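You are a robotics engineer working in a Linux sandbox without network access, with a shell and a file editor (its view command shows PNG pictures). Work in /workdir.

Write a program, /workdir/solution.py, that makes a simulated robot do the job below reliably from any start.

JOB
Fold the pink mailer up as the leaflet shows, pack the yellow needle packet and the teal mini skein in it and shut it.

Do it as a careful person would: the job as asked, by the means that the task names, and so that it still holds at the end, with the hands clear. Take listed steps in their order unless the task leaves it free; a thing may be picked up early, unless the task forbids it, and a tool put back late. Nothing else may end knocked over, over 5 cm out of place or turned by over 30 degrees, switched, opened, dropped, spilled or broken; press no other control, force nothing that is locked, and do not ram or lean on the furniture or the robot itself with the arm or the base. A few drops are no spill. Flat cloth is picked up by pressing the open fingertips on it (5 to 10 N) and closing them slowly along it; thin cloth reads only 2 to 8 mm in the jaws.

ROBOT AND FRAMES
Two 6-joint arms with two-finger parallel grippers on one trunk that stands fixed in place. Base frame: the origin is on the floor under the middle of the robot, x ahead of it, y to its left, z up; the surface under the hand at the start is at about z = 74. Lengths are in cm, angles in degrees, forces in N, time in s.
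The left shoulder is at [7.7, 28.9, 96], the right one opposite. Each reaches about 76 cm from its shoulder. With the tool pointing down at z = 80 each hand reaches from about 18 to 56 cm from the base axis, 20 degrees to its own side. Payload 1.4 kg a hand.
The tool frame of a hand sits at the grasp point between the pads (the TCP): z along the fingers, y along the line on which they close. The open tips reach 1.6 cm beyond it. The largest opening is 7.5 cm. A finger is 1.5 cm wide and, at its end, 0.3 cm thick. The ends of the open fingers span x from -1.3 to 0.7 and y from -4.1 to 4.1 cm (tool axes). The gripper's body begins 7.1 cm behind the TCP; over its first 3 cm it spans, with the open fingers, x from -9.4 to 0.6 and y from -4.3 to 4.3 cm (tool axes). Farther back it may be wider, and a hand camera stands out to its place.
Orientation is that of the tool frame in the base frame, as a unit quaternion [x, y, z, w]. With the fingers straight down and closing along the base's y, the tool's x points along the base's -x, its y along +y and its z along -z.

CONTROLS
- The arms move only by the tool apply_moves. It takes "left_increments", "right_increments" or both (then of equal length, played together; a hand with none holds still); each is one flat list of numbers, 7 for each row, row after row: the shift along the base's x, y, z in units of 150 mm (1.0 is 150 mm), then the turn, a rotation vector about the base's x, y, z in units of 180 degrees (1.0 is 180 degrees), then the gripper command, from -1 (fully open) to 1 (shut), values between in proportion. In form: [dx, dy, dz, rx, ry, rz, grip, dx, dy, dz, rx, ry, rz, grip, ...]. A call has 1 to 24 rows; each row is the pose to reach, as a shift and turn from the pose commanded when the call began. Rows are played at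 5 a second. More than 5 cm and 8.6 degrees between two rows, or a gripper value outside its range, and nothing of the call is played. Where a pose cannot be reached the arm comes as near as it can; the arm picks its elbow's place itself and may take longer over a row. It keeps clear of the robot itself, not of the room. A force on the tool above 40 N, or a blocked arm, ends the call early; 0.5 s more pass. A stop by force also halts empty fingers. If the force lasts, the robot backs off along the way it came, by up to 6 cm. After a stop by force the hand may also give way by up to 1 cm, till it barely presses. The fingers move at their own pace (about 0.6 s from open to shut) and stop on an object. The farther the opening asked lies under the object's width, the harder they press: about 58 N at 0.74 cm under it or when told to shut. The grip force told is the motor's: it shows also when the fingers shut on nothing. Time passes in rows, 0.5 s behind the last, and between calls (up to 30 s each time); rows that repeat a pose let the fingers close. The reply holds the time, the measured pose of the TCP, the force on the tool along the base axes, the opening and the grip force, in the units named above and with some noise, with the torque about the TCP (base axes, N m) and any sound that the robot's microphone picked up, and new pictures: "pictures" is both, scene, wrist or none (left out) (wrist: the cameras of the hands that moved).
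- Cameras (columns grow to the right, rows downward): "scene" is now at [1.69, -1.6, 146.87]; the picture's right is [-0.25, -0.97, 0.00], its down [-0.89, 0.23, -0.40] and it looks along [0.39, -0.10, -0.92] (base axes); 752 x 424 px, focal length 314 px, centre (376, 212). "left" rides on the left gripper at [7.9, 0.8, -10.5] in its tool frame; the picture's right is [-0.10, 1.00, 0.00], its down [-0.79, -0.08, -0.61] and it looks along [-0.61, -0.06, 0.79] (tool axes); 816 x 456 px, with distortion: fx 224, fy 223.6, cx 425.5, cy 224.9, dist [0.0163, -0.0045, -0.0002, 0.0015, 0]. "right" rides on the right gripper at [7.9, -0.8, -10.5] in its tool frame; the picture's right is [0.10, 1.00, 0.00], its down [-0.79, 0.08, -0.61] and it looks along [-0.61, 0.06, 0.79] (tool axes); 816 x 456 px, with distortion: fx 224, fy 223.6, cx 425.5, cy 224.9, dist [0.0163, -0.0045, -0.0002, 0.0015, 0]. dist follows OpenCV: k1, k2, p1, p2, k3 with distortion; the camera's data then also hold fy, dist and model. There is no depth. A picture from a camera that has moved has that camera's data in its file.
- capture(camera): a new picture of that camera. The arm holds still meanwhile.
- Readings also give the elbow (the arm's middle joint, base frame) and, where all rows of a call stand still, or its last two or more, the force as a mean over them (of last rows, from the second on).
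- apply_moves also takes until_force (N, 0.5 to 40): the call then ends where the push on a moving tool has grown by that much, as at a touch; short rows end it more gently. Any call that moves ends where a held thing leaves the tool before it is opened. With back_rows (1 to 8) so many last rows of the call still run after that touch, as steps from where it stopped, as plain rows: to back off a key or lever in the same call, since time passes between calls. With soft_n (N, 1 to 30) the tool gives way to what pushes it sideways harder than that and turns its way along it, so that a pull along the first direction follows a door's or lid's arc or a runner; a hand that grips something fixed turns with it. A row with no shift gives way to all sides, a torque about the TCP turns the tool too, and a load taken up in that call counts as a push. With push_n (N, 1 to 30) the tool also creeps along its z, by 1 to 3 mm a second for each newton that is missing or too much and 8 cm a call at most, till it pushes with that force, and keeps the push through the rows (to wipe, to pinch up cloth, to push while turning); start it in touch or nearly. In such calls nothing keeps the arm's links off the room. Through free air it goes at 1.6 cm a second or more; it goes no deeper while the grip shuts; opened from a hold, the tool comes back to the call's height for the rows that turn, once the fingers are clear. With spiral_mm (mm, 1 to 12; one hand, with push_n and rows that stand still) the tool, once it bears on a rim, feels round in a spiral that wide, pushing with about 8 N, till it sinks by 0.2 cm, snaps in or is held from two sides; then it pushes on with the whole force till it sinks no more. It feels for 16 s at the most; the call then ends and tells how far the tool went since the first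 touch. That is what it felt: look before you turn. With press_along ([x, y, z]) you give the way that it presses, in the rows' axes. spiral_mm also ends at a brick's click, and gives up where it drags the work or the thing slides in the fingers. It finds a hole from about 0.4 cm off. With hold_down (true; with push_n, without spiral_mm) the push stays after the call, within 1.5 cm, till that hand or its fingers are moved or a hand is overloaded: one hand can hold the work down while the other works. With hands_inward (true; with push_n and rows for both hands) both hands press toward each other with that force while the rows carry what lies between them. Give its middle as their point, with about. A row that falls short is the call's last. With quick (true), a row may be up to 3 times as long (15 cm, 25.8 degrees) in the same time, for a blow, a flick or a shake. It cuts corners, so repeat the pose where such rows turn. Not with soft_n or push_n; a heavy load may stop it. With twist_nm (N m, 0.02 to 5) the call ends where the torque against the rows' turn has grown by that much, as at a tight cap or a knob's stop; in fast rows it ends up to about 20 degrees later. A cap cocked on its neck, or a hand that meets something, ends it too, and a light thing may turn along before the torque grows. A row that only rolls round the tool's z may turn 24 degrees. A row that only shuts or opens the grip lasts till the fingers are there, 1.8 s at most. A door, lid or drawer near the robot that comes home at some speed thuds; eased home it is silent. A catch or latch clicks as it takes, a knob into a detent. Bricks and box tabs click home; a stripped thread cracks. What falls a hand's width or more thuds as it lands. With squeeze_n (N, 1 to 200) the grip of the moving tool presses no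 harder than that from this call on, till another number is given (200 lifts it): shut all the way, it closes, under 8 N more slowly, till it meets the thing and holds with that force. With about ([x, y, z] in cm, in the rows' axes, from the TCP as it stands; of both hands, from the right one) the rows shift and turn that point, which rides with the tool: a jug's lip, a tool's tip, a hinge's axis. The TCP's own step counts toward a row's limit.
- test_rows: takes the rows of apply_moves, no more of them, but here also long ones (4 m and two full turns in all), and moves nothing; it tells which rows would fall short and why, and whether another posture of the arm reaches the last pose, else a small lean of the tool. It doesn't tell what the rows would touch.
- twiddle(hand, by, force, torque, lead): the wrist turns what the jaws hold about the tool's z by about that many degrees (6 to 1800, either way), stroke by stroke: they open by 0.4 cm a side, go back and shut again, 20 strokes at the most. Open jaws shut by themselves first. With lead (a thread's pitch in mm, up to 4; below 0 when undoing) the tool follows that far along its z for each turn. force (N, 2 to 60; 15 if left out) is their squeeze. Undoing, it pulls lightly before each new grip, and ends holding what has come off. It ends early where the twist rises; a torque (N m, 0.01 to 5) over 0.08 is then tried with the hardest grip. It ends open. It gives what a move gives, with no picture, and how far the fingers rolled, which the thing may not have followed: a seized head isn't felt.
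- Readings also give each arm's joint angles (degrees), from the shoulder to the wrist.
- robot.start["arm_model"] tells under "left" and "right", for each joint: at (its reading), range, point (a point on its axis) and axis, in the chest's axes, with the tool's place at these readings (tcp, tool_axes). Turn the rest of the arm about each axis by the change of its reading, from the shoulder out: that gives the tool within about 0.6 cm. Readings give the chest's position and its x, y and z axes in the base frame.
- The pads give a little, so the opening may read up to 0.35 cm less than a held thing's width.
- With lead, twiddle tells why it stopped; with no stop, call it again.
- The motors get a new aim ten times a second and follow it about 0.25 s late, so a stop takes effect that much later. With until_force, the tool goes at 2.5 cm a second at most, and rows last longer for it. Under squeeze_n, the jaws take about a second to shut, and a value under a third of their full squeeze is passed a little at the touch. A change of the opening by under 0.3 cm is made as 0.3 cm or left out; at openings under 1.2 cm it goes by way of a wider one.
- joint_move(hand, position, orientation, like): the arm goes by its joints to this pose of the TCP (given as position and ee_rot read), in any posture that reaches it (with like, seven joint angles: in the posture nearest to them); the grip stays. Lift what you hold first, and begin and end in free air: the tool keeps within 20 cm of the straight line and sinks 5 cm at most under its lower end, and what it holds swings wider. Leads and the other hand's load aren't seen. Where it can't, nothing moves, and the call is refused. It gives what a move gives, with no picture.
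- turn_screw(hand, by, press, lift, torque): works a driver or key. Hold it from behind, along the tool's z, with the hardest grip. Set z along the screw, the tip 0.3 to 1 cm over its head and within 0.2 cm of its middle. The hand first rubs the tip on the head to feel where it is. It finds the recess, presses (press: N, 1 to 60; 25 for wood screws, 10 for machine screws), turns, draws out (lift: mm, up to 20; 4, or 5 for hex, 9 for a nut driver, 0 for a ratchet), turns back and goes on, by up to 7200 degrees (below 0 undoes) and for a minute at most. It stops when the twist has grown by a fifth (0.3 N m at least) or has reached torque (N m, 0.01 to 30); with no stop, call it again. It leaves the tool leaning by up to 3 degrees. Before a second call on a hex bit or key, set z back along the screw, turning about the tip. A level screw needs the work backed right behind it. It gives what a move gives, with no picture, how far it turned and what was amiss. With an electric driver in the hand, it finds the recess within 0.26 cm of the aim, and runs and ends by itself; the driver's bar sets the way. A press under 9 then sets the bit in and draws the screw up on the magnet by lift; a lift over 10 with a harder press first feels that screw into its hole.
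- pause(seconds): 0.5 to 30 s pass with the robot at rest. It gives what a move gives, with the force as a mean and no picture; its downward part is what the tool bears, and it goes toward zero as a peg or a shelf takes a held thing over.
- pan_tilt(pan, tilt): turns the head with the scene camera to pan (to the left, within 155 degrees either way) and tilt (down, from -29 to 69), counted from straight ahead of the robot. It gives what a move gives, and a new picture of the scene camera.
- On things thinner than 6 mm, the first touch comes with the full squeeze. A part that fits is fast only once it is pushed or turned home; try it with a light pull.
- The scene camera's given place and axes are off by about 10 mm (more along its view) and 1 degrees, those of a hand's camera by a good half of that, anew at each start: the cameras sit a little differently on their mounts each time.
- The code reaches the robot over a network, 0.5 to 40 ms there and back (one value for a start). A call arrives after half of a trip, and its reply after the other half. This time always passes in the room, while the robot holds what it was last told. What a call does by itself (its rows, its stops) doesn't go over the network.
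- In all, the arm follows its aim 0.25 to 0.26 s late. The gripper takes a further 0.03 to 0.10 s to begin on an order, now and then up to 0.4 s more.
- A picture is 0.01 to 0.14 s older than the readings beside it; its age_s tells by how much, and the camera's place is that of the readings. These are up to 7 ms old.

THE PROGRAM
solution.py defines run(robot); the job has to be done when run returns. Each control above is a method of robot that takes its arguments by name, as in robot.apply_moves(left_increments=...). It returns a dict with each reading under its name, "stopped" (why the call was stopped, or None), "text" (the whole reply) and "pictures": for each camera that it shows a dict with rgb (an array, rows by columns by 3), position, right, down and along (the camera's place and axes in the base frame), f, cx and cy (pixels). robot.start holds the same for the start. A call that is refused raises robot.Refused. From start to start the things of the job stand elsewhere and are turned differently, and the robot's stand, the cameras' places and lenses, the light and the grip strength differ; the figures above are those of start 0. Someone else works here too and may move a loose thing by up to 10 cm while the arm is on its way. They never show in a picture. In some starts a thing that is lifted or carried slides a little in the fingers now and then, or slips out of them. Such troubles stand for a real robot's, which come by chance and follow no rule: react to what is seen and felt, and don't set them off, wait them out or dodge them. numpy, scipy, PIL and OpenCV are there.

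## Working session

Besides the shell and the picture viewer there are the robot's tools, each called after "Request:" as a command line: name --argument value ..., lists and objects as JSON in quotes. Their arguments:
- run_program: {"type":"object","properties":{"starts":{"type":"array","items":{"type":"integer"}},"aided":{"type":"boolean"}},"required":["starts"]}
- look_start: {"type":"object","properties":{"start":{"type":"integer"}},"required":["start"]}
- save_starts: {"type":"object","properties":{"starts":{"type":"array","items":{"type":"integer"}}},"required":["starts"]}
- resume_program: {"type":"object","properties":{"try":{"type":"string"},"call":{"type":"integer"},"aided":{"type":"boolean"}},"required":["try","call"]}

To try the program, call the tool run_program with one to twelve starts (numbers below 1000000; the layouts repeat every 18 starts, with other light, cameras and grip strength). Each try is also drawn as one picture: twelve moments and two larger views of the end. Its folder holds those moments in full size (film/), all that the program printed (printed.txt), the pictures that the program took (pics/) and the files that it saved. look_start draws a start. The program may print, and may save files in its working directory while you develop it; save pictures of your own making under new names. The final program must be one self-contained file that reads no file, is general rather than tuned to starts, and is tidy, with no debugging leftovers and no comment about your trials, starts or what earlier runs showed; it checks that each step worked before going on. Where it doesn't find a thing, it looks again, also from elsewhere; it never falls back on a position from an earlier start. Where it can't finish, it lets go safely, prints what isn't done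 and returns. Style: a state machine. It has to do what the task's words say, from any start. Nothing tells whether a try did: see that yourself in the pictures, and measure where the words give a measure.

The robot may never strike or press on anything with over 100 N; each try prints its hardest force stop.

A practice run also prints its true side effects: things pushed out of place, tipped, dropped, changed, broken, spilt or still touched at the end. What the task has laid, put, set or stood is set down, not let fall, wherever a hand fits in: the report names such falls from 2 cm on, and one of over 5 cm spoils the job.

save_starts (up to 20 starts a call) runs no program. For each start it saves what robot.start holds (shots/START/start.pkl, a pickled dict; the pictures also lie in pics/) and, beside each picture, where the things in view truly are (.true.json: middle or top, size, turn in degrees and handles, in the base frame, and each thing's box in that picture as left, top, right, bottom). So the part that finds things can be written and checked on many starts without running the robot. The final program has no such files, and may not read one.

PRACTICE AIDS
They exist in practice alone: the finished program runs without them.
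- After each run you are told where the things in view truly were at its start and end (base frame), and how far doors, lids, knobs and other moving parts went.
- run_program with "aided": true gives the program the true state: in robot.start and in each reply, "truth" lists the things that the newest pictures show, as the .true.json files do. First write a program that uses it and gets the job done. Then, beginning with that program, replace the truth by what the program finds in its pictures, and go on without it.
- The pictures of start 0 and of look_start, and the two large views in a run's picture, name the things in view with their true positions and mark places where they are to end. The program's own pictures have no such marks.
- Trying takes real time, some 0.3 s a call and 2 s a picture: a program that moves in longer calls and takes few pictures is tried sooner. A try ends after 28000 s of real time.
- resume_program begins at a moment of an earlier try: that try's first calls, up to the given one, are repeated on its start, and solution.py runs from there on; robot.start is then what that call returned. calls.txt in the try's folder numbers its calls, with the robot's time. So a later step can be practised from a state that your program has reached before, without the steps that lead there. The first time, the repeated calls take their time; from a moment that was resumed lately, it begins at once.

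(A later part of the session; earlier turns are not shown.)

```bash
cd /workdir; sed -n 300,592p job.py
```

```text
        view = self.view(side)
        found = find_item(name, [(view, *self.belief.camera(view))])
        if found is not None:
            self.items[name] = found.copy()
            found[2] = place[2] + wrap(2 * (found[2] - place[2])) / 2
        if found is None or differ(found, place, 3, 20):
            raise Trouble(f'the {name} is no longer where it was')
        self.move(step=1.5, **{side: [item_pose(found, tilt, height, 6.5) for height in (4, .8)]})
        self.move(squeeze=18, **{side: item_pose(found, tilt, .8, 0)})
        del self.items[name]
        if not 1.2 < self.reading[side + '_grip_width'] < 4.5:
            raise Trouble(f'the {name} is not in the jaws')
        self.move(step=1.5, carrying=True, **{side: item_pose(found, tilt, 2.3, 0)})
        return found

    def set_down(self, name, side, place, tilt):
        self.move(step=2, carrying=True, **{side: item_pose(place, tilt, 2.3, 0)})
        self.move(step=.7, carrying=True, **{side: item_pose(place, tilt, .8, 0)})
        self.move(squeeze=200, **{side: item_pose(place, tilt, .8, 6.5)})
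        self.move(**{side: item_pose(place, tilt, 8, 6.5)})
        self.items[name] = np.array(place, float)

    def search(self, name):
        """Looks for an item that is not in view, with the arms out of the way and then from the hands."""
        attempt = self.tries['search', name] - 1
        self.move(**{side: Pose([(28, 20, 36)[attempt % 3], (40, 48, 24)[attempt % 3] * s, 102], DOWN, 7.5)
                     for side, s in SIGN.items()})
        views = [self.view(camera) for camera in ('scene', 'left', 'right')]
        place = find_item(name, [(view, *self.belief.camera(view)) for view in views])
        if place is not None:
            self.items[name], self.tries['search', name] = place, 0

    def park(self, name):
        """Sets the item down beside the work, where it is easy to take again."""
        s = 1 if self.items[name][1] > 0 else -1
        taken = ~self.table | self.work_area()
        for other in set(self.items) - {name}:
            taken |= plan_mask(item_faces(other, self.items[other]), 5)
        crowded = cv2.blur(taken.astype('f4'), (13, 23))
        cost = np.hypot(2 * (PLAN_X - 37), PLAN_Y - 38 * s) + 300 * crowded + 100 * (PLAN_X < 36)
        spot = PLAN_X.flat[cost.argmin()], PLAN_Y.flat[cost.argmin()]
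        grasp = self.choose_grasp(name, spot)
        self.take(name, grasp)
        side, flip, tilt = grasp
        self.set_down(name, side, (*spot, -flip), tilt)

    def pack(self, name):
        """Carries the item over the side wall and lays it on the tray's floor; if that fails, brings it back."""
        self.foresee({side + ' wing': self.belief.angle(side + ' wing') - 6 for side in SIGN})
        grasp = self.choose_grasp(name)
        place = self.take(name, grasp)
        side, _, tilt = grasp
        origin, frame = self.belief.frame()
        u, opening = 2.5, self.reading[side + '_grip_width'] + 1.4
        for other in filter(self.is_packed, self.items):
            u = 2.5 * SIGN[side] * np.sign((self.items[other][:2] - origin[:2]) @ frame[:2, 0])

        def at(u, v, z, width=0.):
            return self.on(side, (u, v, z), attitude(0, 0, 32), width)

        try:
            self.glance('scene')
            self.move(step=2, carrying=True, **{side: [at(18, 1, 2.3), at(17, 0, 6.5), at(14.5, -3.5, 8.7),
                                                       at(u, -3.5, 8.7), at(u, -.6, 8.2), at(u, .4, 7)]})
            self.move(step=1, carrying=True, **{side: at(u, .4, 1.1)})
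            if self.miss(side)[2] > .8:
                raise Trouble(f'the {name} does not get down to the floor')
        except Trouble:
            if self.reading[side + '_grip_width'] > 1.2:
                now = self.pose(side)
                now = now.moved((0, 0, max(0, TABLE + 10 - now.p[2])), 0)
                self.move(step=2, carrying=True, **{side: [now, item_pose(place, tilt, 8.5, 0)]})
                self.set_down(name, side, place, tilt)
            raise
        self.move(squeeze=200, **{side: at(u, .4, 1.1, opening)})
        self.move(**{side: [at(u, -1, 6, opening), at(u, -3.5, 10, opening), at(14, -3.5, 12, opening)]})

    # ------------------------------------------------------------ holding and moving the mailer

    def align(self):
        """One stroke that drags the flat blank toward its working place, under two fingertips."""
        now = self.belief.x[Belief.POSE][[0, 1, 5]]
        way = np.array([self.flat_x, 0, SQUARE]) - now
        way *= min(1, 38 / max(abs(way[2]), 1))
        spots = np.array([(u, v, 0) for u in np.arange(-20, 21, 2.5) for v in np.arange(-10, 28, 2.5)])
        room = cv2.erode(PANEL_MASKS.any(0).astype('u1'), np.ones((31, 31), 'u1'))
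        spots = spots[room[(10 * spots[:, 1] + 150).astype(int), (10 * spots[:, 0] + 250).astype(int)] > 0]
        tracks = np.array([spots @ turn(2, yaw).T + [x, y, TABLE + CARD] for x, y, yaw in
                           now + np.outer(np.linspace(0, 1, 7), way)])
        x, y = tracks[..., 0], tracks[..., 1]
        strain = np.maximum(max(29, self.near_edge + 2) - x, x - 45).max(0).clip(0)
        apart = (y[:, :, None] - y[:, None, :]).min(0)
        worth = -abs(apart - 26) - 4 * (strain[:, None] + strain) - .3 * abs(y[3][:, None] + y[3])
        chosen = dict(zip(SIGN, np.unravel_index(worth.argmax(), worth.shape)))

        def press(side, k, height=0., force=(0, 0, 0)):
            point = tracks[k, chosen[side]]
            R = turn(1, -np.interp(point[0], (36, 52), (0, 28))) @ turn(0, -10 * SIGN[side]) @ DOWN
            return Pose(point + [0, 0, height] - R @ TIP, R, 0, force)

        def pull(side, k):
            return 6 * (.5 * unit(tracks[k, chosen[side]] - tracks[k - 1, chosen[side]]) - [0, 0, 1])

        self.move(**{side: [press(side, 0, 8), press(side, 0, 3)] for side in SIGN})
        self.glance('right')
        self.move(step=.7, **{side: [press(side, 0, .2), press(side, 0, 0, (0, 0, -6))] for side in SIGN})
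        self.move(step=1, **{side: [press(side, k, 0, pull(side, k)) for k in range(1, 7)] for side in SIGN})
        self.move(step=1, **{side: press(side, 6, 0, pull(side, 6) - 3 * self.miss(side) * [1, 1, 0]) for side in SIGN})
        self.belief.place(*now + way, 1, 3)
        self.move(step=1, **{side: [press(side, 6, .3), press(side, 6, 5)] for side in SIGN})

    def bear_down(self, side, pose, force):
        """Presses on what lies at about this pose, and goes up or down until the force read is the one wanted."""
        height = 0.
        for _ in range(3):
            self.move(step=.17, **{side: pose.moved((0, 0, height), force=(0, 0, -force))})
            excess = self.reading[side + '_force'][2] - force
            if abs(excess) < 3:
                break
            height += np.clip(excess / 30, -.3, .3)
        return self.arms[side].aim.p[2] - pose.p[2]

    def hold_base(self, side, u, v, R=attitude(90, 35, 8), enter=-1):
        """Pins the base to the table with the shut fingers; they come down where the wrist misses the flap."""
        def at(u, v, z):
            return self.on(side, (u, v, z), R, 0)

        self.move(**{side: [at(u + 5, enter, 11), at(u, enter, 3.5), at(u, v, 2)]})
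        self.exits[side] = [[at(u, v, .8), at(u, v, 2), at(u, v - 1, 5)], at(u + 5, -1, 11)]
        self.move(step=.3, **{side: at(u, v, .7)})
        self.bear_down(side, at(u, v, .45), 16)

    def hold_tray(self, side, x):
        """Grips the front wall, slides the tray to this distance from the robot and presses it down."""
        def at(width, z=3.2, force=0):
            return self.on(side, (2.6, -5.9, z), attitude(90, 42, 0), width, (0, 0, -force))

        self.move(**{side: at(4, 10)})
        self.glance(side)
        self.move(step=1.5, **{side: at(4)})
        self.move(squeeze=200, **{side: at(0)})
        if not self.stands_at(x, 1, 3):
            self.belief.place(x, 0, SQUARE, .4, 1.5)
            self.move(step=1.5, **{side: at(0)})
        self.exits[side] = [[at(0), at(4)], at(4, 10)]
        self.move(**{side: at(0, force=10)})

    def hold_side_wall(self, side):
        """Pins the tray to the table with the fingertips in the corner between a side wall's top and the wing."""
        def at(u, z):
            return self.on(side, (u, -3.5, z), attitude(0, 32, 10), 0)

        self.move(**{side: [at(16, 13), at(11, 9)]})
        self.glance(side)
        self.exits[side] = [[at(8.4, 7), at(11, 9)], at(16, 13)]
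        self.move(step=.4, **{side: [at(8.3, 7.4), at(8.3, 6.2)]})
        self.bear_down(side, at(8.3, 6.5), 18)
        if self.reading[side + '_force'][2] < 10 or self.miss(side)[2] < -1.5:
            raise Trouble('the fingertips are not on the side wall')

    def shift(self, x):
        self.hold_tray('left', x)

    def feel_table(self, side, pose, tip=TIP):
        """The height at which this fingertip just clears the table."""
        self.move(step=.6, **{side: [pose, pose.moved(force=(0, 0, -4))]})
        now = self.pose(side)
        return (now.p + now.R @ (tip * [1, -SIGN[side], 1]))[2] - TABLE + .2

    def load_on_other_finger(self, side):
        """How much of the downward push goes through the finger that is not meant to bear it."""
        R, tip = self.pose(side).R, self.arms[side].aim.tip
        moment = 100 * np.array(self.reading[side + '_wrist_torque']) - np.cross(R @ tip, self.reading[side + '_force'])
        lever = np.cross(R[:, 1] * -2 * tip[1], [0, 0, 1])
        return moment @ lever / (lever @ lever)

    def pinch_up(self, side, crease, away, length, R, finger, top, squeeze=14, press=24, behind=.7):
        """Lifts a flat panel's edge: one finger pins the card behind the crease, the other closes on the edge."""
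        away = np.array([*away, 0.])
        anchor, axis = np.array([*crease, .4]) - behind * away, np.cross(away, [0, 0, 1])

        def at(angle, width=None, force=0, height=0):
            edge = length * np.array(cos_sin(angle)) + [behind, -CARD]
            tilted = spin(axis * np.degrees(np.arctan2(edge[1], edge[0]))) @ R
            tip = fingertip(finger, width or np.linalg.norm(edge) - .15)
            return self.on(side, anchor + [0, 0, height], tilted, width or 3, (0, 0, -force), tip)

        self.move(**{side: [at(0, 7.5, height=8), at(0, 7.5, height=2.3)]})
        self.glance(side)
        self.move(step=.5, **{side: at(.5, 7.5, height=.3)})
        for start in np.arange(.5, 5):
            anchor[2] += self.bear_down(side, at(start, 7.5), press)
            if self.load_on_other_finger(side) < 4:
                break
        self.move(step=.5, squeeze=squeeze, **{side: at(start, force=press)})
        self.move(step=.4, **{side: [at(angle, force=press + 2) for angle in np.linspace(start, top, 7)[1:]]})
        self.wait(12)
        pose = self.arms[side].aim
        self.move(squeeze=200, **{side: pose.moved((0, 0, .2), 7.5)})
        self.move(**{side: pose.moved((0, 0, 4), 7.5)})

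    # ------------------------------------------------------------ back and front wall

    def lift_back(self):
        """Slides a finger under the lid's right wing and swings lid and back wall up by it."""
        self.foresee({'back': 45, 'lid': 1, 'right wing': 13}, {'back': 0, 'lid': 0, 'right wing': 10})
        lower, R = fingertip(-1, 7.5), turn(2, -12) @ attitude(0, 66)

        def flat(u, z):
            return self.on('right', (u, 18.7, z), R, 7.5, tip=lower)

        def swung(angle, u, force=2.3):
            c, s = cos_sin(angle)
            return self.on('right', (u, 5.9 + 13 * c, 13 * s), turn(0, angle / 2) @ R, 7.5,
                           (0, -force * s, force * c), lower)

        if self.belief.angle('right wing') < 8 or self.tries['lift_back',] > 2:
            self.pinch_up('right', (8.2, 19), (1, 0), 5.48, attitude(0, 0, 28), 1, 35, behind=.9)
        self.move(right=flat(17, 4))
        self.hold_base('left', 2, 0, attitude(75, 26, 20))
        floor = self.feel_table('right', flat(15.5, .6), lower)
        self.move(step=.7, right=[flat(15, floor), flat(11.2, floor)])
        self.move(step=1.5, right=[swung(4, 10, 1.5), swung(10, 8.5)] + [swung(angle, 8) for angle in range(27, 96, 17)])
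        self.wait(5)
        self.move(step=1.5, right=[swung(80, 8, 0), swung(60, 8, 0), swung(42, 9, 0), swung(42, 18, 0)])

    def set_back(self):
        """Takes the back wall by its ear, draws the blank away from the robot and overfolds the wall."""
        self.foresee({'back': 82, 'lid': 0, 'right back ear': 0}, {'back': 55, 'lid': 0, 'right back ear': 0})
        now = self.belief.angle('back')

        def at(angle, lean=None, width=0, out=0, force=0):
            R, (c, s) = attitude(-90, 30, (lean or angle) - 90), cos_sin(angle)
            return self.on('right', [12.2, 5.9 + 3.5 * c, .15 + 3.5 * s] - out * R[:, 2], R, width, (0, 0, -force))

        lean = max(now, 68)
        self.move(right=[self.on('right', (24, 6, 13), attitude(-10, 35, 5), 5), at(now, lean, 5, 8)])
        self.glance('right')
        self.move(step=1, right=at(now, lean, 5))
        self.move(squeeze=200, right=at(max(now, 55), lean))
        self.move(right=at(max(now, 72)))
        self.belief.place(WALLS_X, 0, SQUARE, 1, 3)
        self.move(step=1, right=at(85))
        self.move(step=1, right=[at(angle, force=2) for angle in (100, 120, 135, 144)])
        self.wait(20)
        self.move(step=1, right=[at(angle) for angle in (120, 100, 82)])
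        self.move(right=[at(82, width=4), at(82, width=4, out=8), self.on('right', (24, 2, 13), attitude(-30, 25, 5))])

    def raise_front(self):
        """Slides a finger under the front wall's edge and overfolds the wall."""
        self.foresee({'front': 84}, {'front': 45}, {'front': 9})
        now = self.belief.angle('front')

        def at(angle, force, gap=0):
            ahead, inward = np.interp(angle, (10, 50), (38, 45)), np.interp(angle, (20, 110), (8, 38))
            depth, width = np.interp(angle, (50, 100), (.7, 1.1)), np.interp(angle, (60, 130), (2.2, 1.3))
            (c, s), (along, up) = cos_sin(angle), cos_sin(max(angle, 90 - ahead))
            normal = np.array([0, up, along])
            point = [6, -5.9 - 6.26 * c + depth * along - gap, .15 + 6.26 * s - depth * up] - .3 * normal
            point[2] = max(point[2], floor)
            return self.on('right', point, attitude(90, inward, ahead), width, force * normal, fingertip(1, width))

        def holder(push):
            return pinned.moved(force=pinned.force - push * self.belief.frame()[1][:, 1])

        floor, start = .7, max(now, 9)
        if now < 14:
            self.move(right=self.on('right', (10, -8, 10), attitude(60, 20), 7.5))
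            self.pinch_up('right', (6, -5.9), (0, -1), 6.26, attitude(90, 25), -1, 28, 19, 26, .75)
        self.move(right=at(9, 0, 1).moved((0, 0, 3 + start / 10), 2.2))
        self.hold_base('left', -3, 2, attitude(90, 35, 2), enter=-4)
        pinned, floor = self.arms['left'].aim, self.feel_table('right', at(9, 0, 1), fingertip(1, 2.2))
        self.move(step=.7, right=at(9, 0, 1))
        self.move(step=.5, right=at(9, 3), left=holder(1))
        self.move(step=.8, right=[at(angle, 5.5) for angle in (13, 20, *range(30, 141, 10))], left=holder(2))
        self.wait(15)
        self.move(step=1, right=[at(angle, 0) for angle in range(140, 59, -20)], left=holder(0))
        self.move(right=self.arms['right'].aim.moved((-1, 0, 3)))

    # ------------------------------------------------------------ ears and side walls

    def fold_ears(self, side):
        """Pushes the two ears of one side round from behind, well past the right angle."""
        ears = {1: side + ' back ear', -1: side + ' front ear'}
        walls = {wall: min(self.belief.angle(wall), 76) for wall in ('front', 'back')}
        self.foresee(*({ears[1]: back, ears[-1]: front, **walls} for back, front in ((85, 85), (85, 0), (0, 85))))

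        def at(end, angle, force=0, shift=(0, 0, 0)):
            c, s = cos_sin(angle)
            ahead = np.interp(angle, (0, 140), (0, 25) if end > 0 else (22, -8))
            inward = np.interp(angle, (0, 60), (40, 30)) if end > 0 else 30
            radius = np.interp(angle, (-16, 30), (4.2, 3.5))
            point = np.add([9 + radius * c + .5 * s, end * (6.3 - radius * s + .5 * c), 2.3], shift)
```

```bash
cd /workdir; cat mk.py dev3.py; python3 mk.py fix=0; head -c 600 solution.py; tail -20 solution.py
```

```text
# mk.py [final] [key=value ...]: builds solution.py (dev build unless "final")
import sys,re,glob
a=sys.argv[1:]; files=['lib1.py','lib2.py','lib3.py','job.py']+([] if 'final' in a else ['dev3.py']); src=''
for f in files: src+=('\n' if src else '')+re.sub(r'^from (dev\w*|lib\w*|job) import \*\n','',open(f).read().lstrip('\n'),flags=re.M)
for f in a:
    if f.endswith('.py'): src+='\n'+open(f).read()
for kv in a:
    if '=' in kv:
        k,v=kv.split('=')
        if k=='load': r,n=v.split('/'); v=glob.glob(f'/workdir/runs/{r}*/ck{n}.pkl')[0]
        src+=f'CFG[{k!r}]={(v if k!="fix" else v=="1")!r}\n'
open('solution.py','w').write(src); compile(src,'s','exec')
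from job import *
import pickle, time, sys, copy, traceback
np.set_printoptions(precision=1,suppress=True,linewidth=200)
def short(n): return n.replace('pink mailer ','').replace(' wall','').replace('lid wing','wing').replace('tuck ','')
AB={n:(''.join(w[0] for w in n.split()).upper() if ' ' in n else n) for n in PANELS}
CFG=dict(fix=True,load=None,until=None,tries=9,split=None,live=None)
class Done(Exception): pass
class DevJob(Job):
    def __init__(s,robot):
        super().__init__(robot); s.n=0; s.truth={}; s.log=[]; s.shots=[]; s.looks=[]; s.state=None; s.note(robot.start); s.out=open('log.txt','w'); s.rows=[]
    def note(s,r):
        for t in r.get('truth') or []: s.truth[short(t['name'])]=dict(t,n=s.n)
    def tang(s): return np.array([s.truth.get(n,{}).get('now',0.) for n in PANELS])
    def fresh(s): return np.array([s.truth.get(n,{}).get('n',-9)>=s.n-2 for n in PANELS])
    def tpose(s): m=s.truth.get('pink mailer'); return np.array([*m['centre'][:2],m['yaw']]) if m else np.zeros(3)
    def say(s,*a): print(*a,file=s.out,flush=True)
    def command(s,side,pose):
        s.rows.append((side,pose.p,pose.R,pose.width)); return super().command(side,pose)
    def play(s,rows,squeeze,carrying):
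        n=int(CFG['split']) if CFG['split'] and len(rows)>12 else len(rows)
        for k in range(0,len(rows),n): super().play(rows[k:k+n],squeeze,carrying)
    def call(s,control,**a):
        r=super().call(control,**a); s.n+=1; s.note(r); f=sys._getframe(1)
        while f.f_code.co_name in('play','move','wait','view','call','attempt'): f=f.f_back
        tag=f'{f.f_code.co_name}:{f.f_lineno-f.f_code.co_firstlineno}'
        if control=='capture':
            pic=r['pictures'][a['camera']]; s.shots.append(dict(n=s.n,tag=tag,camera=a['camera'],pic={k:v for k,v in pic.items() if k!='rgb'},key=int(np.asarray(pic['rgb'])[::7,::7].sum()),reading={k:v for k,v in s.reading.items() if k.startswith(('left','right'))},tpose=s.tpose(),tang=s.tang(),fresh=s.fresh(),x=s.belief.x.copy(),items={k:t for k,t in s.truth.items() if 'skein' in k or 'packet' in k})); return r
        o,F=s.belief.frame(); A=s.tang(); last=s.log[-1]['ang'] if s.log else 0*A; hs=[h for h in SIGN if h+'_increments' in a]; w=[]
        for h in hs:
            P=s.pose(h); aim=s.arms[h].aim; w.append(f"{h[0].upper()}{F.T@(P.p+P.R@aim.tip-o)} e{F.T@(P.p+P.R@aim.tip-aim.p-aim.R@aim.tip)} f{(F.T@r[h+'_force']).round().astype(int)} w{r[h+'_grip_width']:.1f}")
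        m=s.truth.get('pink mailer',{}); moved=not s.log or abs(s.tpose()-s.log[-1]['pose']).max()>.25 or m.get('tilt')
        extra=[l[:70] for l in r['text'].split('\n') if l and 'allow a turn' not in l and not l.startswith(('stops so far','left_','right_','time_s','chest','head pan','scene'))]
        if tag.startswith(('press_tabs','bear:')):
            h=s.state[1]; extra.append('tab'+str(np.round(side_wall_point([A[PANEL[h+' '+k]] for k in('outer','top','inner')],6.34)[0][[0,2]]*100).astype(int)))
        if tag.startswith('bend_wing'):
            h=s.state[1]; P=s.pose(h); t=P.p+P.R@(fingertip(1,r[h+'_grip_width'])*[1,-SIGN[h],1]); tp=s.tpose(); t=turn(2,tp[2]).T@(t-[*tp[:2],TABLE]); Rr,sh=fold(A); k=PANEL['lid']; t=Rr[k].T@(t-sh[k])
            extra.append('r%.1f a%.0f s%.1f'%(np.hypot(abs(t[0])-8.2,t[2]),np.degrees(np.arctan2(t[2],abs(t[0])-8.2)),t[1]-12.21))
        for l in r['text'].split('\n'):
            if 'leant' in l or 'out of reach' in l: s.say('  !',s.n,tag,l)
        if not(control=='pause' and a['seconds']<1.6): s.say(re.sub(r' +',' ',f" {s.n} {tag} {' '.join(w)} {(str(s.tpose())+(' t%d'%m['tilt'] if m.get('tilt') else '')) if moved else ''} "+' '.join(f'{AB[n]}={A[i]:.0f}' for n,i in PANEL.items() if abs(A[i]-last[i])>=1)+' '+' | '.join(extra)).replace('[ ','['))
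        s.log.append(dict(n=s.n,tag=tag,state=s.state,pose=s.tpose(),ang=A,frame=(o,F),rows=s.rows,hands={h:(s.pose(h).p,s.pose(h).R,s.reading[h+'_grip_width']) for h in SIGN})); s.rows=[]
        return r
    def compare(s,kind):
        B=s.belief; e=B.x[B.POSE][[0,1,5]]-s.tpose(); e[2]=wrap(e[2]); A=s.tang(); d=(B.x[B.ANGLES]-A)*s.fresh()
        if not s.truth: s.say(' ',kind,B.x[B.POSE][[0,1,5]],' '.join(f'{AB[n]}={B.angle(n):.0f}' for n in PANELS if abs(B.angle(n))>1),s.items); return
        lim=np.array([25 if 'ear' in n or 'top' in n or 'inner' in n else 5 for n in PANELS]); bad=np.hypot(*e[:2])>1.5 or abs(e[2])>4 or np.any(abs(d)>lim)
        it=''
        for n,p in s.items.items():
            t=[t for k,t in s.truth.items() if n in k]
            if t and kind=='review':
                ei=p-[*t[0]['centre'][:2],t[0]['yaw']]; ei[2]=wrap(2*ei[2])/2
                if abs(ei/[2,2,20]).max()>1: it+=f' {n}{ei}'
        s.say(re.sub(r' +',' ',f"  {'BAD ' if bad else ''}{kind} err{e} "+' '.join(f'{AB[n]}={B.angle(n):.0f}/{A[i]:.0f}' for n,i in PANEL.items() if abs(d[i])>=2.5 and B.spread(n)>.1)+it))
        if bad and CFG['fix']:
            if np.hypot(*e[:2])>1.5 or abs(e[2])>4: B.place(*s.tpose(),.5,1)
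            for n,i in PANEL.items():
                if abs(d[i])>lim[i]: B.expect(n,A[i],2)
    def record(s,kind,f):
        d=dict(kind=kind,state=s.state,x=s.belief.x.copy(),cov=s.belief.cov.copy(),outcomes=s.outcomes,first=len(s.shots),locked=set(s.locked),items=dict(s.items)); s.looks.append(d); t=time.process_time()
        try: f()
        finally: d.update(last=len(s.shots),after=s.belief.x.copy(),cpu=time.process_time()-t,gains=s.gains)
        s.compare(kind)
    def review(s): s.record('review',super().review)
    def glance(s,side):
        s.record('glance',lambda:Job.glance(s,side))
        if CFG['live']: s.call('capture',camera='scene')
    def calibrate(s): s.record('calibrate',super().calibrate); s.say('  offsets',s.belief.x[:12],'flat',s.flat_x,'near',s.near_edge)
    def step(s,state):
        s.state=state; s.tries[state]-=1; s.save(); s.tries[state]+=1
        if state[0]==CFG['until'] or s.tries[state]>int(CFG['tries']) and state[0] not in('align','search'): raise Done
        s.say(f'== {s.n}',*state,s.tpose(),' '.join(f'{AB[n]}={a:.0f}' for n,a in zip(PANELS,s.tang()) if abs(a)>=1 and not(abs(a-90)<5 and n.split()[0] in s.locked and 'wing' not in n)),f"t={s.reading['time_s']:.0f}")
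        super().step(state)
    def save(s):
        d={k:v for k,v in s.__dict__.items() if k not in('robot','reading','out','log','shots','looks','rows','belief','arms')}
        pickle.dump((d,s.belief.x,s.belief.cov,{h:(a.sent,a.joints,a.lead,(a.aim.p,a.aim.R,a.aim.width,a.aim.force)) for h,a in s.arms.items()}),open(f'ck{s.n}.pkl','wb'))
    def load(s,path):
        d,s.belief.x,s.belief.cov,arms=pickle.load(open(path,'rb')); t=s.truth; s.__dict__.update(d); s.truth.update(t); s.tries=collections.Counter(s.tries)
        for h,t in arms.items(): a=s.arms[h]; a.sent,a.joints,a.lead=t[:3]; a.aim=Pose(*t[3])
def run(robot):
    global print
    g=DevJob(robot); import builtins
    def print(*a,**k):
        if 'file' in k: return builtins.print(*a,**k)
        builtins.print(*[str(x)[:100] for x in a],file=g.out,flush=True); builtins.print(*[str(x)[:90] for x in a])
    if CFG['load']: g.load(CFG['load'])
    try: g.run()
    except Done: pass
    except Exception: print('CRASH',traceback.format_exc()[-600:]); g.say(traceback.format_exc())
    g.say('== end',g.n,g.tpose(),' '.join(f'{AB[n]}={a:.0f}' for n,a in zip(PANELS,g.tang())),f"t={g.reading['time_s']:.0f} cpu={time.process_time():.0f}")
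    pickle.dump(dict(log=g.log,shots=g.shots,looks=g.looks),open('data.pkl','wb'))
import collections
import copy
import functools
import itertools
import re

import cv2
import numpy as np
from scipy.spatial.transform import Rotation as Rot

# ---------------------------------------------------------------- geometry

TABLE = 74.0
SIGN = {'left': 1, 'right': -1}
OTHER = {'left': 'right', 'right': 'left'}
DOWN = np.diag([-1., 1., -1.])
JOINT_LOW = np.array([-148., -88., 2., -88., 2., -118.])
JOINT_HIGH = np.array([173., 118., 175., 88., 178., 118.])


def turn(axis, degrees):
    """Rotation matrix about x (0), y (1) or z (2)."""
    c, s = np.cos(np.radians(degrees)), np.sin(        super().step(state)
    def save(s):
        d={k:v for k,v in s.__dict__.items() if k not in('robot','reading','out','log','shots','looks','rows','belief','arms')}
        pickle.dump((d,s.belief.x,s.belief.cov,{h:(a.sent,a.joints,a.lead,(a.aim.p,a.aim.R,a.aim.width,a.aim.force)) for h,a in s.arms.items()}),open(f'ck{s.n}.pkl','wb'))
    def load(s,path):
        d,s.belief.x,s.belief.cov,arms=pickle.load(open(path,'rb')); t=s.truth; s.__dict__.update(d); s.truth.update(t); s.tries=collections.Counter(s.tries)
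        for h,t in arms.items(): a=s.arms[h]; a.sent,a.joints,a.lead=t[:3]; a.aim=Pose(*t[3])
def run(robot):
    global print
    g=DevJob(robot); import builtins
    def print(*a,**k):
        if 'file' in k: return builtins.print(*a,**k)
        builtins.print(*[str(x)[:100] for x in a],file=g.out,flush=True); builtins.print(*[str(x)[:90] for x in a])
    if CFG['load']: g.load(CFG['load'])
    try: g.run()
    except Done: pass
    except Exception: print('CRASH',traceback.format_exc()[-600:]); g.say(traceback.format_exc())
    g.say('== end',g.n,g.tpose(),' '.join(f'{AB[n]}={a:.0f}' for n,a in zip(PANELS,g.tang())),f"t={g.reading['time_s']:.0f} cpu={time.process_time():.0f}")
    pickle.dump(dict(log=g.log,shots=g.shots,looks=g.looks),open('data.pkl','wb'))
CFG['fix']=False
```

Request:
run_program --starts '[49,50,51,52,53,54]' --aided true

```text
start 49: the program ran to its end; ended at 1024 s after 487 calls; force stops 0; side effects: none; picture: runs/101_start49/film.png
truly, at the start (base frame, cm): pink mailer middle [46.7, 12.5, 74.1], turned -131.0 degrees; yellow needle packet middle [47.0, -12.0, 74.8], turned -40.0 degrees; pink mailer inside top [47.0, 12.2, 74.3], turned -131.0 degrees; teal mini skein middle [52.3, 33.0, 75.7], turned -1.0 degrees; pink mailer left front ear middle [47.5, 27.1, 74.1], turned to -0.0 degrees (shut 90.0, open 0.0)
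truly, at the end (base frame, cm): pink mailer right wall top middle [35.0, -8.1, 80.5], turned to 89.6 degrees (shut 90.0, open 0.0); pink mailer left wall top middle [35.6, 9.9, 80.4], turned to 90.7 degrees (shut 90.0, open 0.0); pink mailer right outer wall middle [35.0, -8.4, 77.3], turned to 89.6 degrees (shut 90.0, open 0.0); pink mailer right inner wall middle [35.1, -7.7, 77.4], turned to 89.7 degrees (shut 90.0, open 0.0); pink mailer right lid wing middle [35.1, -7.1, 77.9], turned to 94.1 degrees (shut 90.0, open 0.0); pink mailer left outer wall middle [35.6, 10.3, 77.3], turned to 89.6 degrees (shut 90.0, open 0.0); pink mailer left inner wall middle [35.6, 9.6, 77.3], turned to 88.6 degrees (shut 90.0, open 0.0); pink mailer left lid wing middle [35.7, 9.0, 77.9], turned to 92.9 degrees (shut 90.0, open 0.0); pink mailer lid middle [35.4, 0.9, 80.2], turned to 91.1 degrees (shut 90.0, open 0.0); pink mailer front wall middle [29.4, 1.1, 77.3], turned to 89.2 degrees (shut 90.0, open 0.0); pink mailer tuck flap middle [29.7, 1.1, 77.2], turned to 88.5 degrees (shut 90.0, open 0.0); pink mailer back wall middle [41.2, 0.7, 77.3], turned to 91.2 degrees (shut 90.0, open 0.0)
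truly, parts that move: pink mailer left front ear turns from 90 (shut) to 0 (open) degrees: -0 at the start, -10.9 to 145 on the way, 89.5 at the end; pink mailer front wall turns from 90 (shut) to 0 (open) degrees: 0 at the start, 0 to 140.1 on the way, 89.2 at the end; pink mailer right front ear turns from 90 (shut) to 0 (open) degrees: -0 at the start, -10.9 to 144.1 on the way, 89.5 at the end; pink mailer left outer wall turns from 90 (shut) to 0 (open) degrees: -0 at the start, -0.3 to 90.3 on the way, 89.6 at the end; pink mailer left wall top turns from 90 (shut) to 0 (open) degrees: 0 at the start, -1.4 to 98.4 on the way, 90.7 at the end; pink mailer left inner wall turns from 90 (shut) to 0 (open) degrees: 0 at the start, -0.1 to 109.9 on the way, 88.6 at the end; pink mailer left back ear turns from 90 (shut) to 0 (open) degrees: 0 at the start, -1 to 136.2 on the way, 89.5 at the end; pink mailer back wall turns from 90 (shut) to 0 (open) degrees: -0 at the start, -0.1 to 141.7 on the way, 91.2 at the end
Done: the mailer is folded, packed and shut.

start 50: the program ran to its end; ended at 1107 s after 520 calls; force stops 0; side effects: none; picture: runs/101_start50/film.png
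truly, at the start (base frame, cm): pink mailer middle [32.1, 10.7, 74.1], turned 178.0 degrees; yellow needle packet middle [44.0, -29.4, 74.8], turned -24.0 degrees; pink mailer inside top [32.1, 10.3, 74.3], turned 178.0 degrees; teal mini skein middle [36.5, 28.6, 75.7], turned -5.0 degrees; pink mailer front wall middle [32.4, 19.8, 74.1], turned to 0.0 degrees (shut 90.0, open 0.0); pink mailer left front ear middle [44.0, 19.3, 74.1], turned to -0.0 degrees (shut 90.0, open 0.0); pink mailer right front ear middle [20.8, 20.0, 74.1], turned to -0.0 degrees (shut 90.0, open 0.0); pink mailer left outer wall middle [44.6, 10.4, 74.1], turned to -0.0 degrees (shut 90.0, open 0.0); pink mailer right lid wing middle [21.0, -6.9, 74.1], turned to 0.0 degrees (shut 90.0, open 0.0); pink mailer lid middle [31.6, -7.2, 74.1], turned to -0.0 degrees (shut 90.0, open 0.0); pink mailer left wall top middle [48.1, 10.2, 74.1], turned to 0.0 degrees (shut 90.0, open 0.0); pink mailer right outer wall middle [19.6, 11.1, 74.1], turned to -0.0 degrees (shut 90.0, open 0.0); pink mailer tuck flap middle [31.3, -15.7, 74.1], turned to -0.0 degrees (shut 90.0, open 0.0); pink mailer back wall middle [31.9, 1.7, 74.1], turned to -0.0 degrees (shut 90.0, open 0.0); pink mailer right back ear middle [20.3, 2.2, 74.1], turned to 0.0 degrees (shut 90.0, open 0.0); pink mailer left inner wall middle [51.5, 10.1, 74.1], turned to 0.0 degrees (shut 90.0, open 0.0)
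truly, at the end (base frame, cm): pink mailer left wall top middle [36.8, 10.0, 80.4], turned to 91.0 degrees (shut 90.0, open 0.0); pink mailer right wall top middle [36.4, -8.0, 80.5], turned to 89.1 degrees (shut 90.0, open 0.0); pink mailer left outer wall middle [36.8, 10.4, 77.3], turned to 89.6 degrees (shut 90.0, open 0.0); pink mailer right outer wall middle [36.4, -8.3, 77.3], turned to 89.6 degrees (shut 90.0, open 0.0); pink mailer left inner wall middle [36.8, 9.7, 77.3], turned to 88.3 degrees (shut 90.0, open 0.0); pink mailer left lid wing middle [36.8, 9.0, 77.9], turned to 94.6 degrees (shut 90.0, open 0.0); pink mailer right inner wall middle [36.4, -7.6, 77.4], turned to 90.3 degrees (shut 90.0, open 0.0); pink mailer right lid wing middle [36.5, -6.9, 77.9], turned to 95.5 degrees (shut 90.0, open 0.0); pink mailer lid middle [36.6, 1.0, 80.2], turned to 91.1 degrees (shut 90.0, open 0.0); pink mailer front wall middle [30.7, 1.1, 77.3], turned to 89.2 degrees (shut 90.0, open 0.0); pink mailer tuck flap middle [31.0, 1.1, 77.2], turned to 88.5 degrees (shut 90.0, open 0.0); pink mailer back wall middle [42.4, 0.9, 77.3], turned to 91.2 degrees (shut 90.0, open 0.0); mailer leaflet middle [72.9, 4.6, 87.3], turned -80.0 degrees
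truly, parts that move: pink mailer front wall turns from 90 (shut) to 0 (open) degrees: 0 at the start, 0 to 140.5 on the way, 89.2 at the end; pink mailer left front ear turns from 90 (shut) to 0 (open) degrees: -0 at the start, -11.7 to 142.3 on the way, 89.5 at the end; pink mailer right front ear turns from 90 (shut) to 0 (open) degrees: -0 at the start, -11.7 to 142.3 on the way, 89.5 at the end; pink mailer left outer wall turns from 90 (shut) to 0 (open) degrees: -0 at the start, -0.2 to 90.4 on the way, 89.6 at the end; pink mailer right lid wing turns from 90 (shut) to 0 (open) degrees: 0 at the start, 0 to 160 on the way, 95.5 at the end; pink mailer lid turns from 90 (shut) to 0 (open) degrees: -0 at the start, -26.2 to 91.1 on the way, 91.1 at the end; pink mailer left wall top turns from 90 (shut) to 0 (open) degrees: 0 at the start, -1 to 98.1 on the way, 91 at the end; pink mailer right outer wall turns from 90 (shut) to 0 (open) degrees: -0 at the start, -0.2 to 90.6 on the way, 89.6 at the end
Done: the mailer is folded, packed and shut.

start 51: the program ran to its end; ended at 1086 s after 525 calls; force stops 0; side effects: none; picture: runs/101_start51/film.png
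truly, at the start (base frame, cm): pink mailer middle [46.5, -0.2, 74.1], turned -119.0 degrees; yellow needle packet middle [37.9, -28.8, 74.8], turned -152.0 degrees; pink mailer inside top [46.8, -0.4, 74.3], turned -119.0 degrees; teal mini skein middle [57.7, 27.2, 75.7], turned -41.0 degrees; pink mailer right inner wall middle [37.0, -17.2, 74.1], turned to 0.0 degrees (shut 90.0, open 0.0); pink mailer right wall top middle [38.7, -14.2, 74.1], turned to 0.0 degrees (shut 90.0, open 0.0)
truly, at the end (base frame, cm): pink mailer right wall top middle [35.4, -8.6, 80.5], turned to 90.1 degrees (shut 90.0, open 0.0); pink mailer left wall top middle [36.0, 9.4, 80.5], turned to 90.3 degrees (shut 90.0, open 0.0); pink mailer right outer wall middle [35.4, -8.9, 77.3], turned to 89.6 degrees (shut 90.0, open 0.0); pink mailer left outer wall middle [36.0, 9.8, 77.3], turned to 89.6 degrees (shut 90.0, open 0.0); pink mailer right inner wall middle [35.5, -8.2, 77.3], turned to 89.2 degrees (shut 90.0, open 0.0); pink mailer right lid wing middle [35.5, -7.6, 77.9], turned to 94.3 degrees (shut 90.0, open 0.0); pink mailer left inner wall middle [35.9, 9.0, 77.3], turned to 89.0 degrees (shut 90.0, open 0.0); pink mailer left lid wing middle [36.0, 8.5, 77.9], turned to 93.4 degrees (shut 90.0, open 0.0); pink mailer lid middle [35.7, 0.4, 80.2], turned to 91.1 degrees (shut 90.0, open 0.0); pink mailer front wall middle [29.8, 0.6, 77.3], turned to 89.2 degrees (shut 90.0, open 0.0); pink mailer tuck flap middle [30.1, 0.6, 77.2], turned to 88.5 degrees (shut 90.0, open 0.0); pink mailer back wall middle [41.5, 0.2, 77.3], turned to 91.2 degrees (shut 90.0, open 0.0)
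truly, parts that move: pink mailer right inner wall turns from 90 (shut) to 0 (open) degrees: 0 at the start, 0 to 111 on the way, 89.2 at the end; pink mailer right wall top turns from 90 (shut) to 0 (open) degrees: 0 at the start, -2.8 to 91.6 on the way, 90.1 at the end; pink mailer left front ear turns from 90 (shut) to 0 (open) degrees: -0 at the start, -13.1 to 147.2 on the way, 89.5 at the end; pink mailer right outer wall turns from 90 (shut) to 0 (open) degrees: -0 at the start, -0.7 to 90.1 on the way, 89.6 at the end; pink mailer right back ear turns from 90 (shut) to 0 (open) degrees: 0 at the start, -10 to 139.9 on the way, 89.5 at the end; pink mailer right front ear turns from 90 (shut) to 0 (open) degrees: -0 at the start, -13.1 to 143.9 on the way, 89.5 at the end; pink mailer left outer wall turns from 90 (shut) to 0 (open) degrees: -0 at the start, -0.3 to 90.2 on the way, 89.6 at the end; pink mailer left wall top turns from 90 (shut) to 0 (open) degrees: 0 at the start, 0 to 98.4 on the way, 90.3 at the end
park packet was cut short: the packet is not in the jaws
pack packet was cut short: stopped in row 15 (right hand): the held thing left the tool; the commanded pose is now th
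Done: the mailer is folded, packed and shut.

start 52: the program ran to its end; ended at 1014 s after 474 calls; force stops 0; side effects: none; picture: runs/101_start52/film.png
truly, at the start (base frame, cm): pink mailer middle [44.3, -10.8, 74.1], turned -82.0 degrees; yellow needle packet middle [45.7, -45.0, 74.8], turned -60.0 degrees; pink mailer inside top [44.7, -10.7, 74.3], turned -82.0 degrees; teal mini skein middle [58.7, 28.5, 75.7], turned -9.0 degrees; pink mailer right front ear middle [37.0, -23.5, 74.1], turned to -0.0 degrees (shut 90.0, open 0.0); pink mailer right outer wall middle [46.0, -23.2, 74.1], turned to -0.0 degrees (shut 90.0, open 0.0); pink mailer right wall top middle [46.5, -26.6, 74.1], turned to 0.0 degrees (shut 90.0, open 0.0); pink mailer right inner wall middle [46.9, -30.0, 74.1], turned to 0.0 degrees (shut 90.0, open 0.0); pink mailer front wall middle [35.3, -12.0, 74.1], turned to 0.0 degrees (shut 90.0, open 0.0); pink mailer right back ear middle [54.7, -21.1, 74.1], turned to 0.0 degrees (shut 90.0, open 0.0); pink mailer left front ear middle [33.9, -0.5, 74.1], turned to -0.0 degrees (shut 90.0, open 0.0); pink mailer back wall middle [53.3, -9.6, 74.1], turned to -0.0 degrees (shut 90.0, open 0.0); pink mailer left outer wall middle [42.6, 1.6, 74.1], turned to -0.0 degrees (shut 90.0, open 0.0); pink mailer right lid wing middle [63.6, -18.8, 74.1], turned to 0.0 degrees (shut 90.0, open 0.0); pink mailer left wall top middle [42.1, 5.0, 74.1], turned to 0.0 degrees (shut 90.0, open 0.0); pink mailer left back ear middle [51.5, 1.9, 74.1], turned to 0.0 degrees (shut 90.0, open 0.0)
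truly, at the end (base frame, cm): pink mailer left wall top middle [35.9, 9.1, 80.4], turned to 90.7 degrees (shut 90.0, open 0.0); pink mailer right wall top middle [35.6, -9.0, 80.5], turned to 88.8 degrees (shut 90.0, open 0.0); pink mailer left outer wall middle [35.9, 9.4, 77.3], turned to 89.6 degrees (shut 90.0, open 0.0); pink mailer right outer wall middle [35.6, -9.3, 77.3], turned to 89.6 degrees (shut 90.0, open 0.0); pink mailer left lid wing middle [35.8, 8.1, 78.1], turned to 92.3 degrees (shut 90.0, open 0.0); pink mailer left inner wall middle [35.8, 8.7, 77.3], turned to 88.7 degrees (shut 90.0, open 0.0); pink mailer right lid wing middle [35.5, -8.0, 78.1], turned to 93.9 degrees (shut 90.0, open 0.0); pink mailer right inner wall middle [35.6, -8.6, 77.4], turned to 90.5 degrees (shut 90.0, open 0.0); pink mailer lid middle [35.7, 0.0, 80.4], turned to 88.8 degrees (shut 90.0, open 0.0); pink mailer tuck flap middle [30.1, 0.1, 77.6], turned to 90.9 degrees (shut 90.0, open 0.0); pink mailer front wall middle [29.8, 0.1, 77.3], turned to 89.1 degrees (shut 90.0, open 0.0); pink mailer back wall middle [41.5, -0.1, 77.3], turned to 91.2 degrees (shut 90.0, open 0.0)
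truly, parts that move: pink mailer right front ear turns from 90 (shut) to 0 (open) degrees: -0 at the start, -17 to 143 on the way, 89.5 at the end; pink mailer right outer wall turns from 90 (shut) to 0 (open) degrees: -0 at the start, -0.2 to 90.2 on the way, 89.6 at the end; pink mailer right wall top turns from 90 (shut) to 0 (open) degrees: 0 at the start, -1.2 to 90.4 on the way, 88.8 at the end; pink mailer right inner wall turns from 90 (shut) to 0 (open) degrees: 0 at the start, 0 to 112.2 on the way, 90.5 at the end; pink mailer front wall turns from 90 (shut) to 0 (open) degrees: 0 at the start, 0 to 142.4 on the way, 89.1 at the end; pink mailer right back ear turns from 90 (shut) to 0 (open) degrees: 0 at the start, -11.3 to 140.5 on the way, 89.5 at the end; pink mailer left front ear turns from 90 (shut) to 0 (open) degrees: -0 at the start, -17 to 141.2 on the way, 89.5 at the end; pink mailer back wall turns from 90 (shut) to 0 (open) degrees: -0 at the start, -0.1 to 141.7 on the way, 91.2 at the end
Done: the mailer is folded, packed and shut.

start 53: the program ran to its end; ended at 1042 s after 491 calls; force stops 1, the hardest at 40 N; side effects: none; picture: runs/101_start53/film.png
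truly, at the start (base frame, cm): pink mailer middle [39.5, 3.2, 74.1], turned -134.0 degrees; yellow needle packet middle [32.9, -31.3, 74.8], turned -143.0 degrees; pink mailer inside top [39.8, 2.9, 74.3], turned -134.0 degrees; teal mini skein middle [43.0, 35.7, 75.7], turned -33.0 degrees; pink mailer front wall middle [33.0, 9.4, 74.1], turned to 0.0 degrees (shut 90.0, open 0.0); pink mailer right inner wall middle [26.1, -10.8, 74.1], turned to 0.0 degrees (shut 90.0, open 0.0); pink mailer right wall top middle [28.4, -8.4, 74.1], turned to 0.0 degrees (shut 90.0, open 0.0); pink mailer left front ear middle [41.1, 17.7, 74.1], turned to -0.0 degrees (shut 90.0, open 0.0); pink mailer right outer wall middle [30.8, -5.9, 74.1], turned to -0.0 degrees (shut 90.0, open 0.0); pink mailer right front ear middle [25.0, 1.0, 74.1], turned to -0.0 degrees (shut 90.0, open 0.0); pink mailer right back ear middle [37.9, -11.4, 74.1], turned to 0.0 degrees (shut 90.0, open 0.0); pink mailer left outer wall middle [48.1, 12.2, 74.1], turned to -0.0 degrees (shut 90.0, open 0.0); pink mailer left wall top middle [50.6, 14.7, 74.1], turned to 0.0 degrees (shut 90.0, open 0.0); pink mailer left inner wall middle [52.9, 17.2, 74.1], turned to 0.0 degrees (shut 90.0, open 0.0); pink mailer back wall middle [46.0, -3.1, 74.1], turned to -0.0 degrees (shut 90.0, open 0.0); pink mailer right lid wing middle [45.2, -16.9, 74.1], turned to 0.0 degrees (shut 90.0, open 0.0)
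truly, at the end (base frame, cm): pink mailer left wall top middle [35.9, 9.9, 80.5], turned to 90.4 degrees (shut 90.0, open 0.0); pink mailer right wall top middle [36.1, -8.1, 80.5], turned to 89.4 degrees (shut 90.0, open 0.0); pink mailer left outer wall middle [35.9, 10.3, 77.3], turned to 89.6 degrees (shut 90.0, open 0.0); pink mailer right outer wall middle [36.1, -8.4, 77.3], turned to 89.6 degrees (shut 90.0, open 0.0); pink mailer left lid wing middle [35.8, 9.0, 78.2], turned to 93.5 degrees (shut 90.0, open 0.0); pink mailer right lid wing middle [36.0, -7.1, 78.2], turned to 94.2 degrees (shut 90.0, open 0.0); pink mailer left inner wall middle [35.9, 9.6, 77.3], turned to 88.9 degrees (shut 90.0, open 0.0); pink mailer right inner wall middle [36.1, -7.7, 77.4], turned to 90.0 degrees (shut 90.0, open 0.0); pink mailer lid middle [36.0, 0.9, 80.5], turned to 88.2 degrees (shut 90.0, open 0.0); pink mailer tuck flap middle [30.3, 0.9, 77.8], turned to 91.4 degrees (shut 90.0, open 0.0); pink mailer front wall middle [30.0, 0.9, 77.3], turned to 89.2 degrees (shut 90.0, open 0.0); pink mailer back wall middle [41.8, 1.0, 77.3], turned to 91.2 degrees (shut 90.0, open 0.0)
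truly, parts that move: pink mailer front wall turns from 90 (shut) to 0 (open) degrees: 0 at the start, 0 to 138.6 on the way, 89.2 at the end; pink mailer right inner wall turns from 90 (shut) to 0 (open) degrees: 0 at the start, 0 to 112 on the way, 90 at the end; pink mailer right wall top turns from 90 (shut) to 0 (open) degrees: 0 at the start, -1.1 to 91.4 on the way, 89.4 at the end; pink mailer left front ear turns from 90 (shut) to 0 (open) degrees: -0 at the start, -7.7 to 142.6 on the way, 89.5 at the end; pink mailer right outer wall turns from 90 (shut) to 0 (open) degrees: -0 at the start, -0.2 to 90.4 on the way, 89.6 at the end; pink mailer right front ear turns from 90 (shut) to 0 (open) degrees: -0 at the start, -7.7 to 143.3 on the way, 89.5 at the end; pink mailer right back ear turns from 90 (shut) to 0 (open) degrees: 0 at the start, -8.6 to 138.8 on the way, 89.5 at the end; pink mailer left outer wall turns from 90 (shut) to 0 (open) degrees: -0 at the start, -0.2 to 90.2 on the way, 89.6 at the end
raise_front was cut short: stopped in row 1 (right hand): the force on the tool passed its limit at 40 N (the reading
Done: the mailer is folded, packed and shut.

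start 54: the program ran to its end; ended at 1035 s after 496 calls; force stops 1, the hardest at 40 N; side effects: none; picture: runs/101_start54/film.png
truly, at the start (base frame, cm): pink mailer middle [27.7, -2.9, 74.1], turned -114.0 degrees; yellow needle packet middle [43.3, -32.3, 74.8], turned 119.0 degrees; pink mailer inside top [28.0, -3.0, 74.3], turned -114.0 degrees; teal mini skein middle [28.7, 20.0, 75.7], turned -19.0 degrees; pink mailer left outer wall middle [32.8, 8.5, 74.1], turned to -0.0 degrees (shut 90.0, open 0.0); pink mailer left wall top middle [34.3, 11.7, 74.1], turned to -0.0 degrees (shut 90.0, open 0.0); pink mailer left inner wall middle [35.7, 14.8, 74.1], turned to -0.0 degrees (shut 90.0, open 0.0); pink mailer left front ear middle [24.3, 11.4, 74.1], turned to -0.0 degrees (shut 90.0, open 0.0); pink mailer left back ear middle [40.6, 4.0, 74.1], turned to 0.0 degrees (shut 90.0, open 0.0); pink mailer front wall middle [19.4, 0.9, 74.1], turned to 0.0 degrees (shut 90.0, open 0.0); pink mailer back wall middle [35.9, -6.6, 74.1], turned to -0.0 degrees (shut 90.0, open 0.0); pink mailer left lid wing middle [48.4, -0.7, 74.1], turned to 0.0 degrees (shut 90.0, open 0.0); pink mailer lid middle [44.0, -10.3, 74.1], turned to -0.0 degrees (shut 90.0, open 0.0); pink mailer right front ear middle [14.7, -9.8, 74.1], turned to -0.0 degrees (shut 90.0, open 0.0); pink mailer right outer wall middle [22.5, -14.3, 74.1], turned to -0.0 degrees (shut 90.0, open 0.0); pink mailer right back ear middle [31.0, -17.1, 74.1], turned to 0.0 degrees (shut 90.0, open 0.0)
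truly, at the end (base frame, cm): pink mailer right wall top middle [35.1, -9.5, 80.5], turned to 89.1 degrees (shut 90.0, open 0.0); pink mailer left wall top middle [36.0, 8.5, 80.4], turned to 91.0 degrees (shut 90.0, open 0.0); pink mailer right outer wall middle [35.1, -9.9, 77.3], turned to 89.6 degrees (shut 90.0, open 0.0); pink mailer left outer wall middle [36.0, 8.8, 77.3], turned to 89.6 degrees (shut 90.0, open 0.0); pink mailer right inner wall middle [35.1, -9.2, 77.4], turned to 90.3 degrees (shut 90.0, open 0.0); pink mailer right lid wing middle [35.2, -8.5, 77.9], turned to 94.9 degrees (shut 90.0, open 0.0); pink mailer left inner wall middle [35.9, 8.1, 77.3], turned to 88.3 degrees (shut 90.0, open 0.0); pink mailer left lid wing middle [36.0, 7.5, 77.9], turned to 95.0 degrees (shut 90.0, open 0.0); pink mailer lid middle [35.5, -0.5, 80.2], turned to 91.1 degrees (shut 90.0, open 0.0); pink mailer front wall middle [29.6, -0.2, 77.3], turned to 89.2 degrees (shut 90.0, open 0.0); pink mailer tuck flap middle [29.9, -0.3, 77.2], turned to 88.5 degrees (shut 90.0, open 0.0); pink mailer back wall middle [41.3, -0.8, 77.3], turned to 91.2 degrees (shut 90.0, open 0.0); mailer leaflet middle [72.1, -6.1, 87.3], turned -92.0 degrees
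truly, parts that move: pink mailer left outer wall turns from 90 (shut) to 0 (open) degrees: -0 at the start, -0.2 to 90.4 on the way, 89.6 at the end; pink mailer left wall top turns from 90 (shut) to 0 (open) degrees: -0 at the start, -1.2 to 98.5 on the way, 91 at the end; pink mailer left inner wall turns from 90 (shut) to 0 (open) degrees: -0 at the start, -0 to 108.8 on the way, 88.3 at the end; pink mailer left front ear turns from 90 (shut) to 0 (open) degrees: -0 at the start, -18.4 to 142.5 on the way, 89.5 at the end; pink mailer left back ear turns from 90 (shut) to 0 (open) degrees: 0 at the start, -1.1 to 142.9 on the way, 89.5 at the end; pink mailer front wall turns from 90 (shut) to 0 (open) degrees: 0 at the start, 0 to 143 on the way, 89.2 at the end; pink mailer back wall turns from 90 (shut) to 0 (open) degrees: -0 at the start, -0.1 to 142 on the way, 91.2 at the end; pink mailer left lid wing turns from 90 (shut) to 0 (open) degrees: 0 at the start, 0 to 162.3 on the way, 95 at the end
roll_side right was cut short: stopped in row 5 (left hand): the force on the tool passed its limit at 40 N (the readings
Done: the mailer is folded, packed and shut.
```

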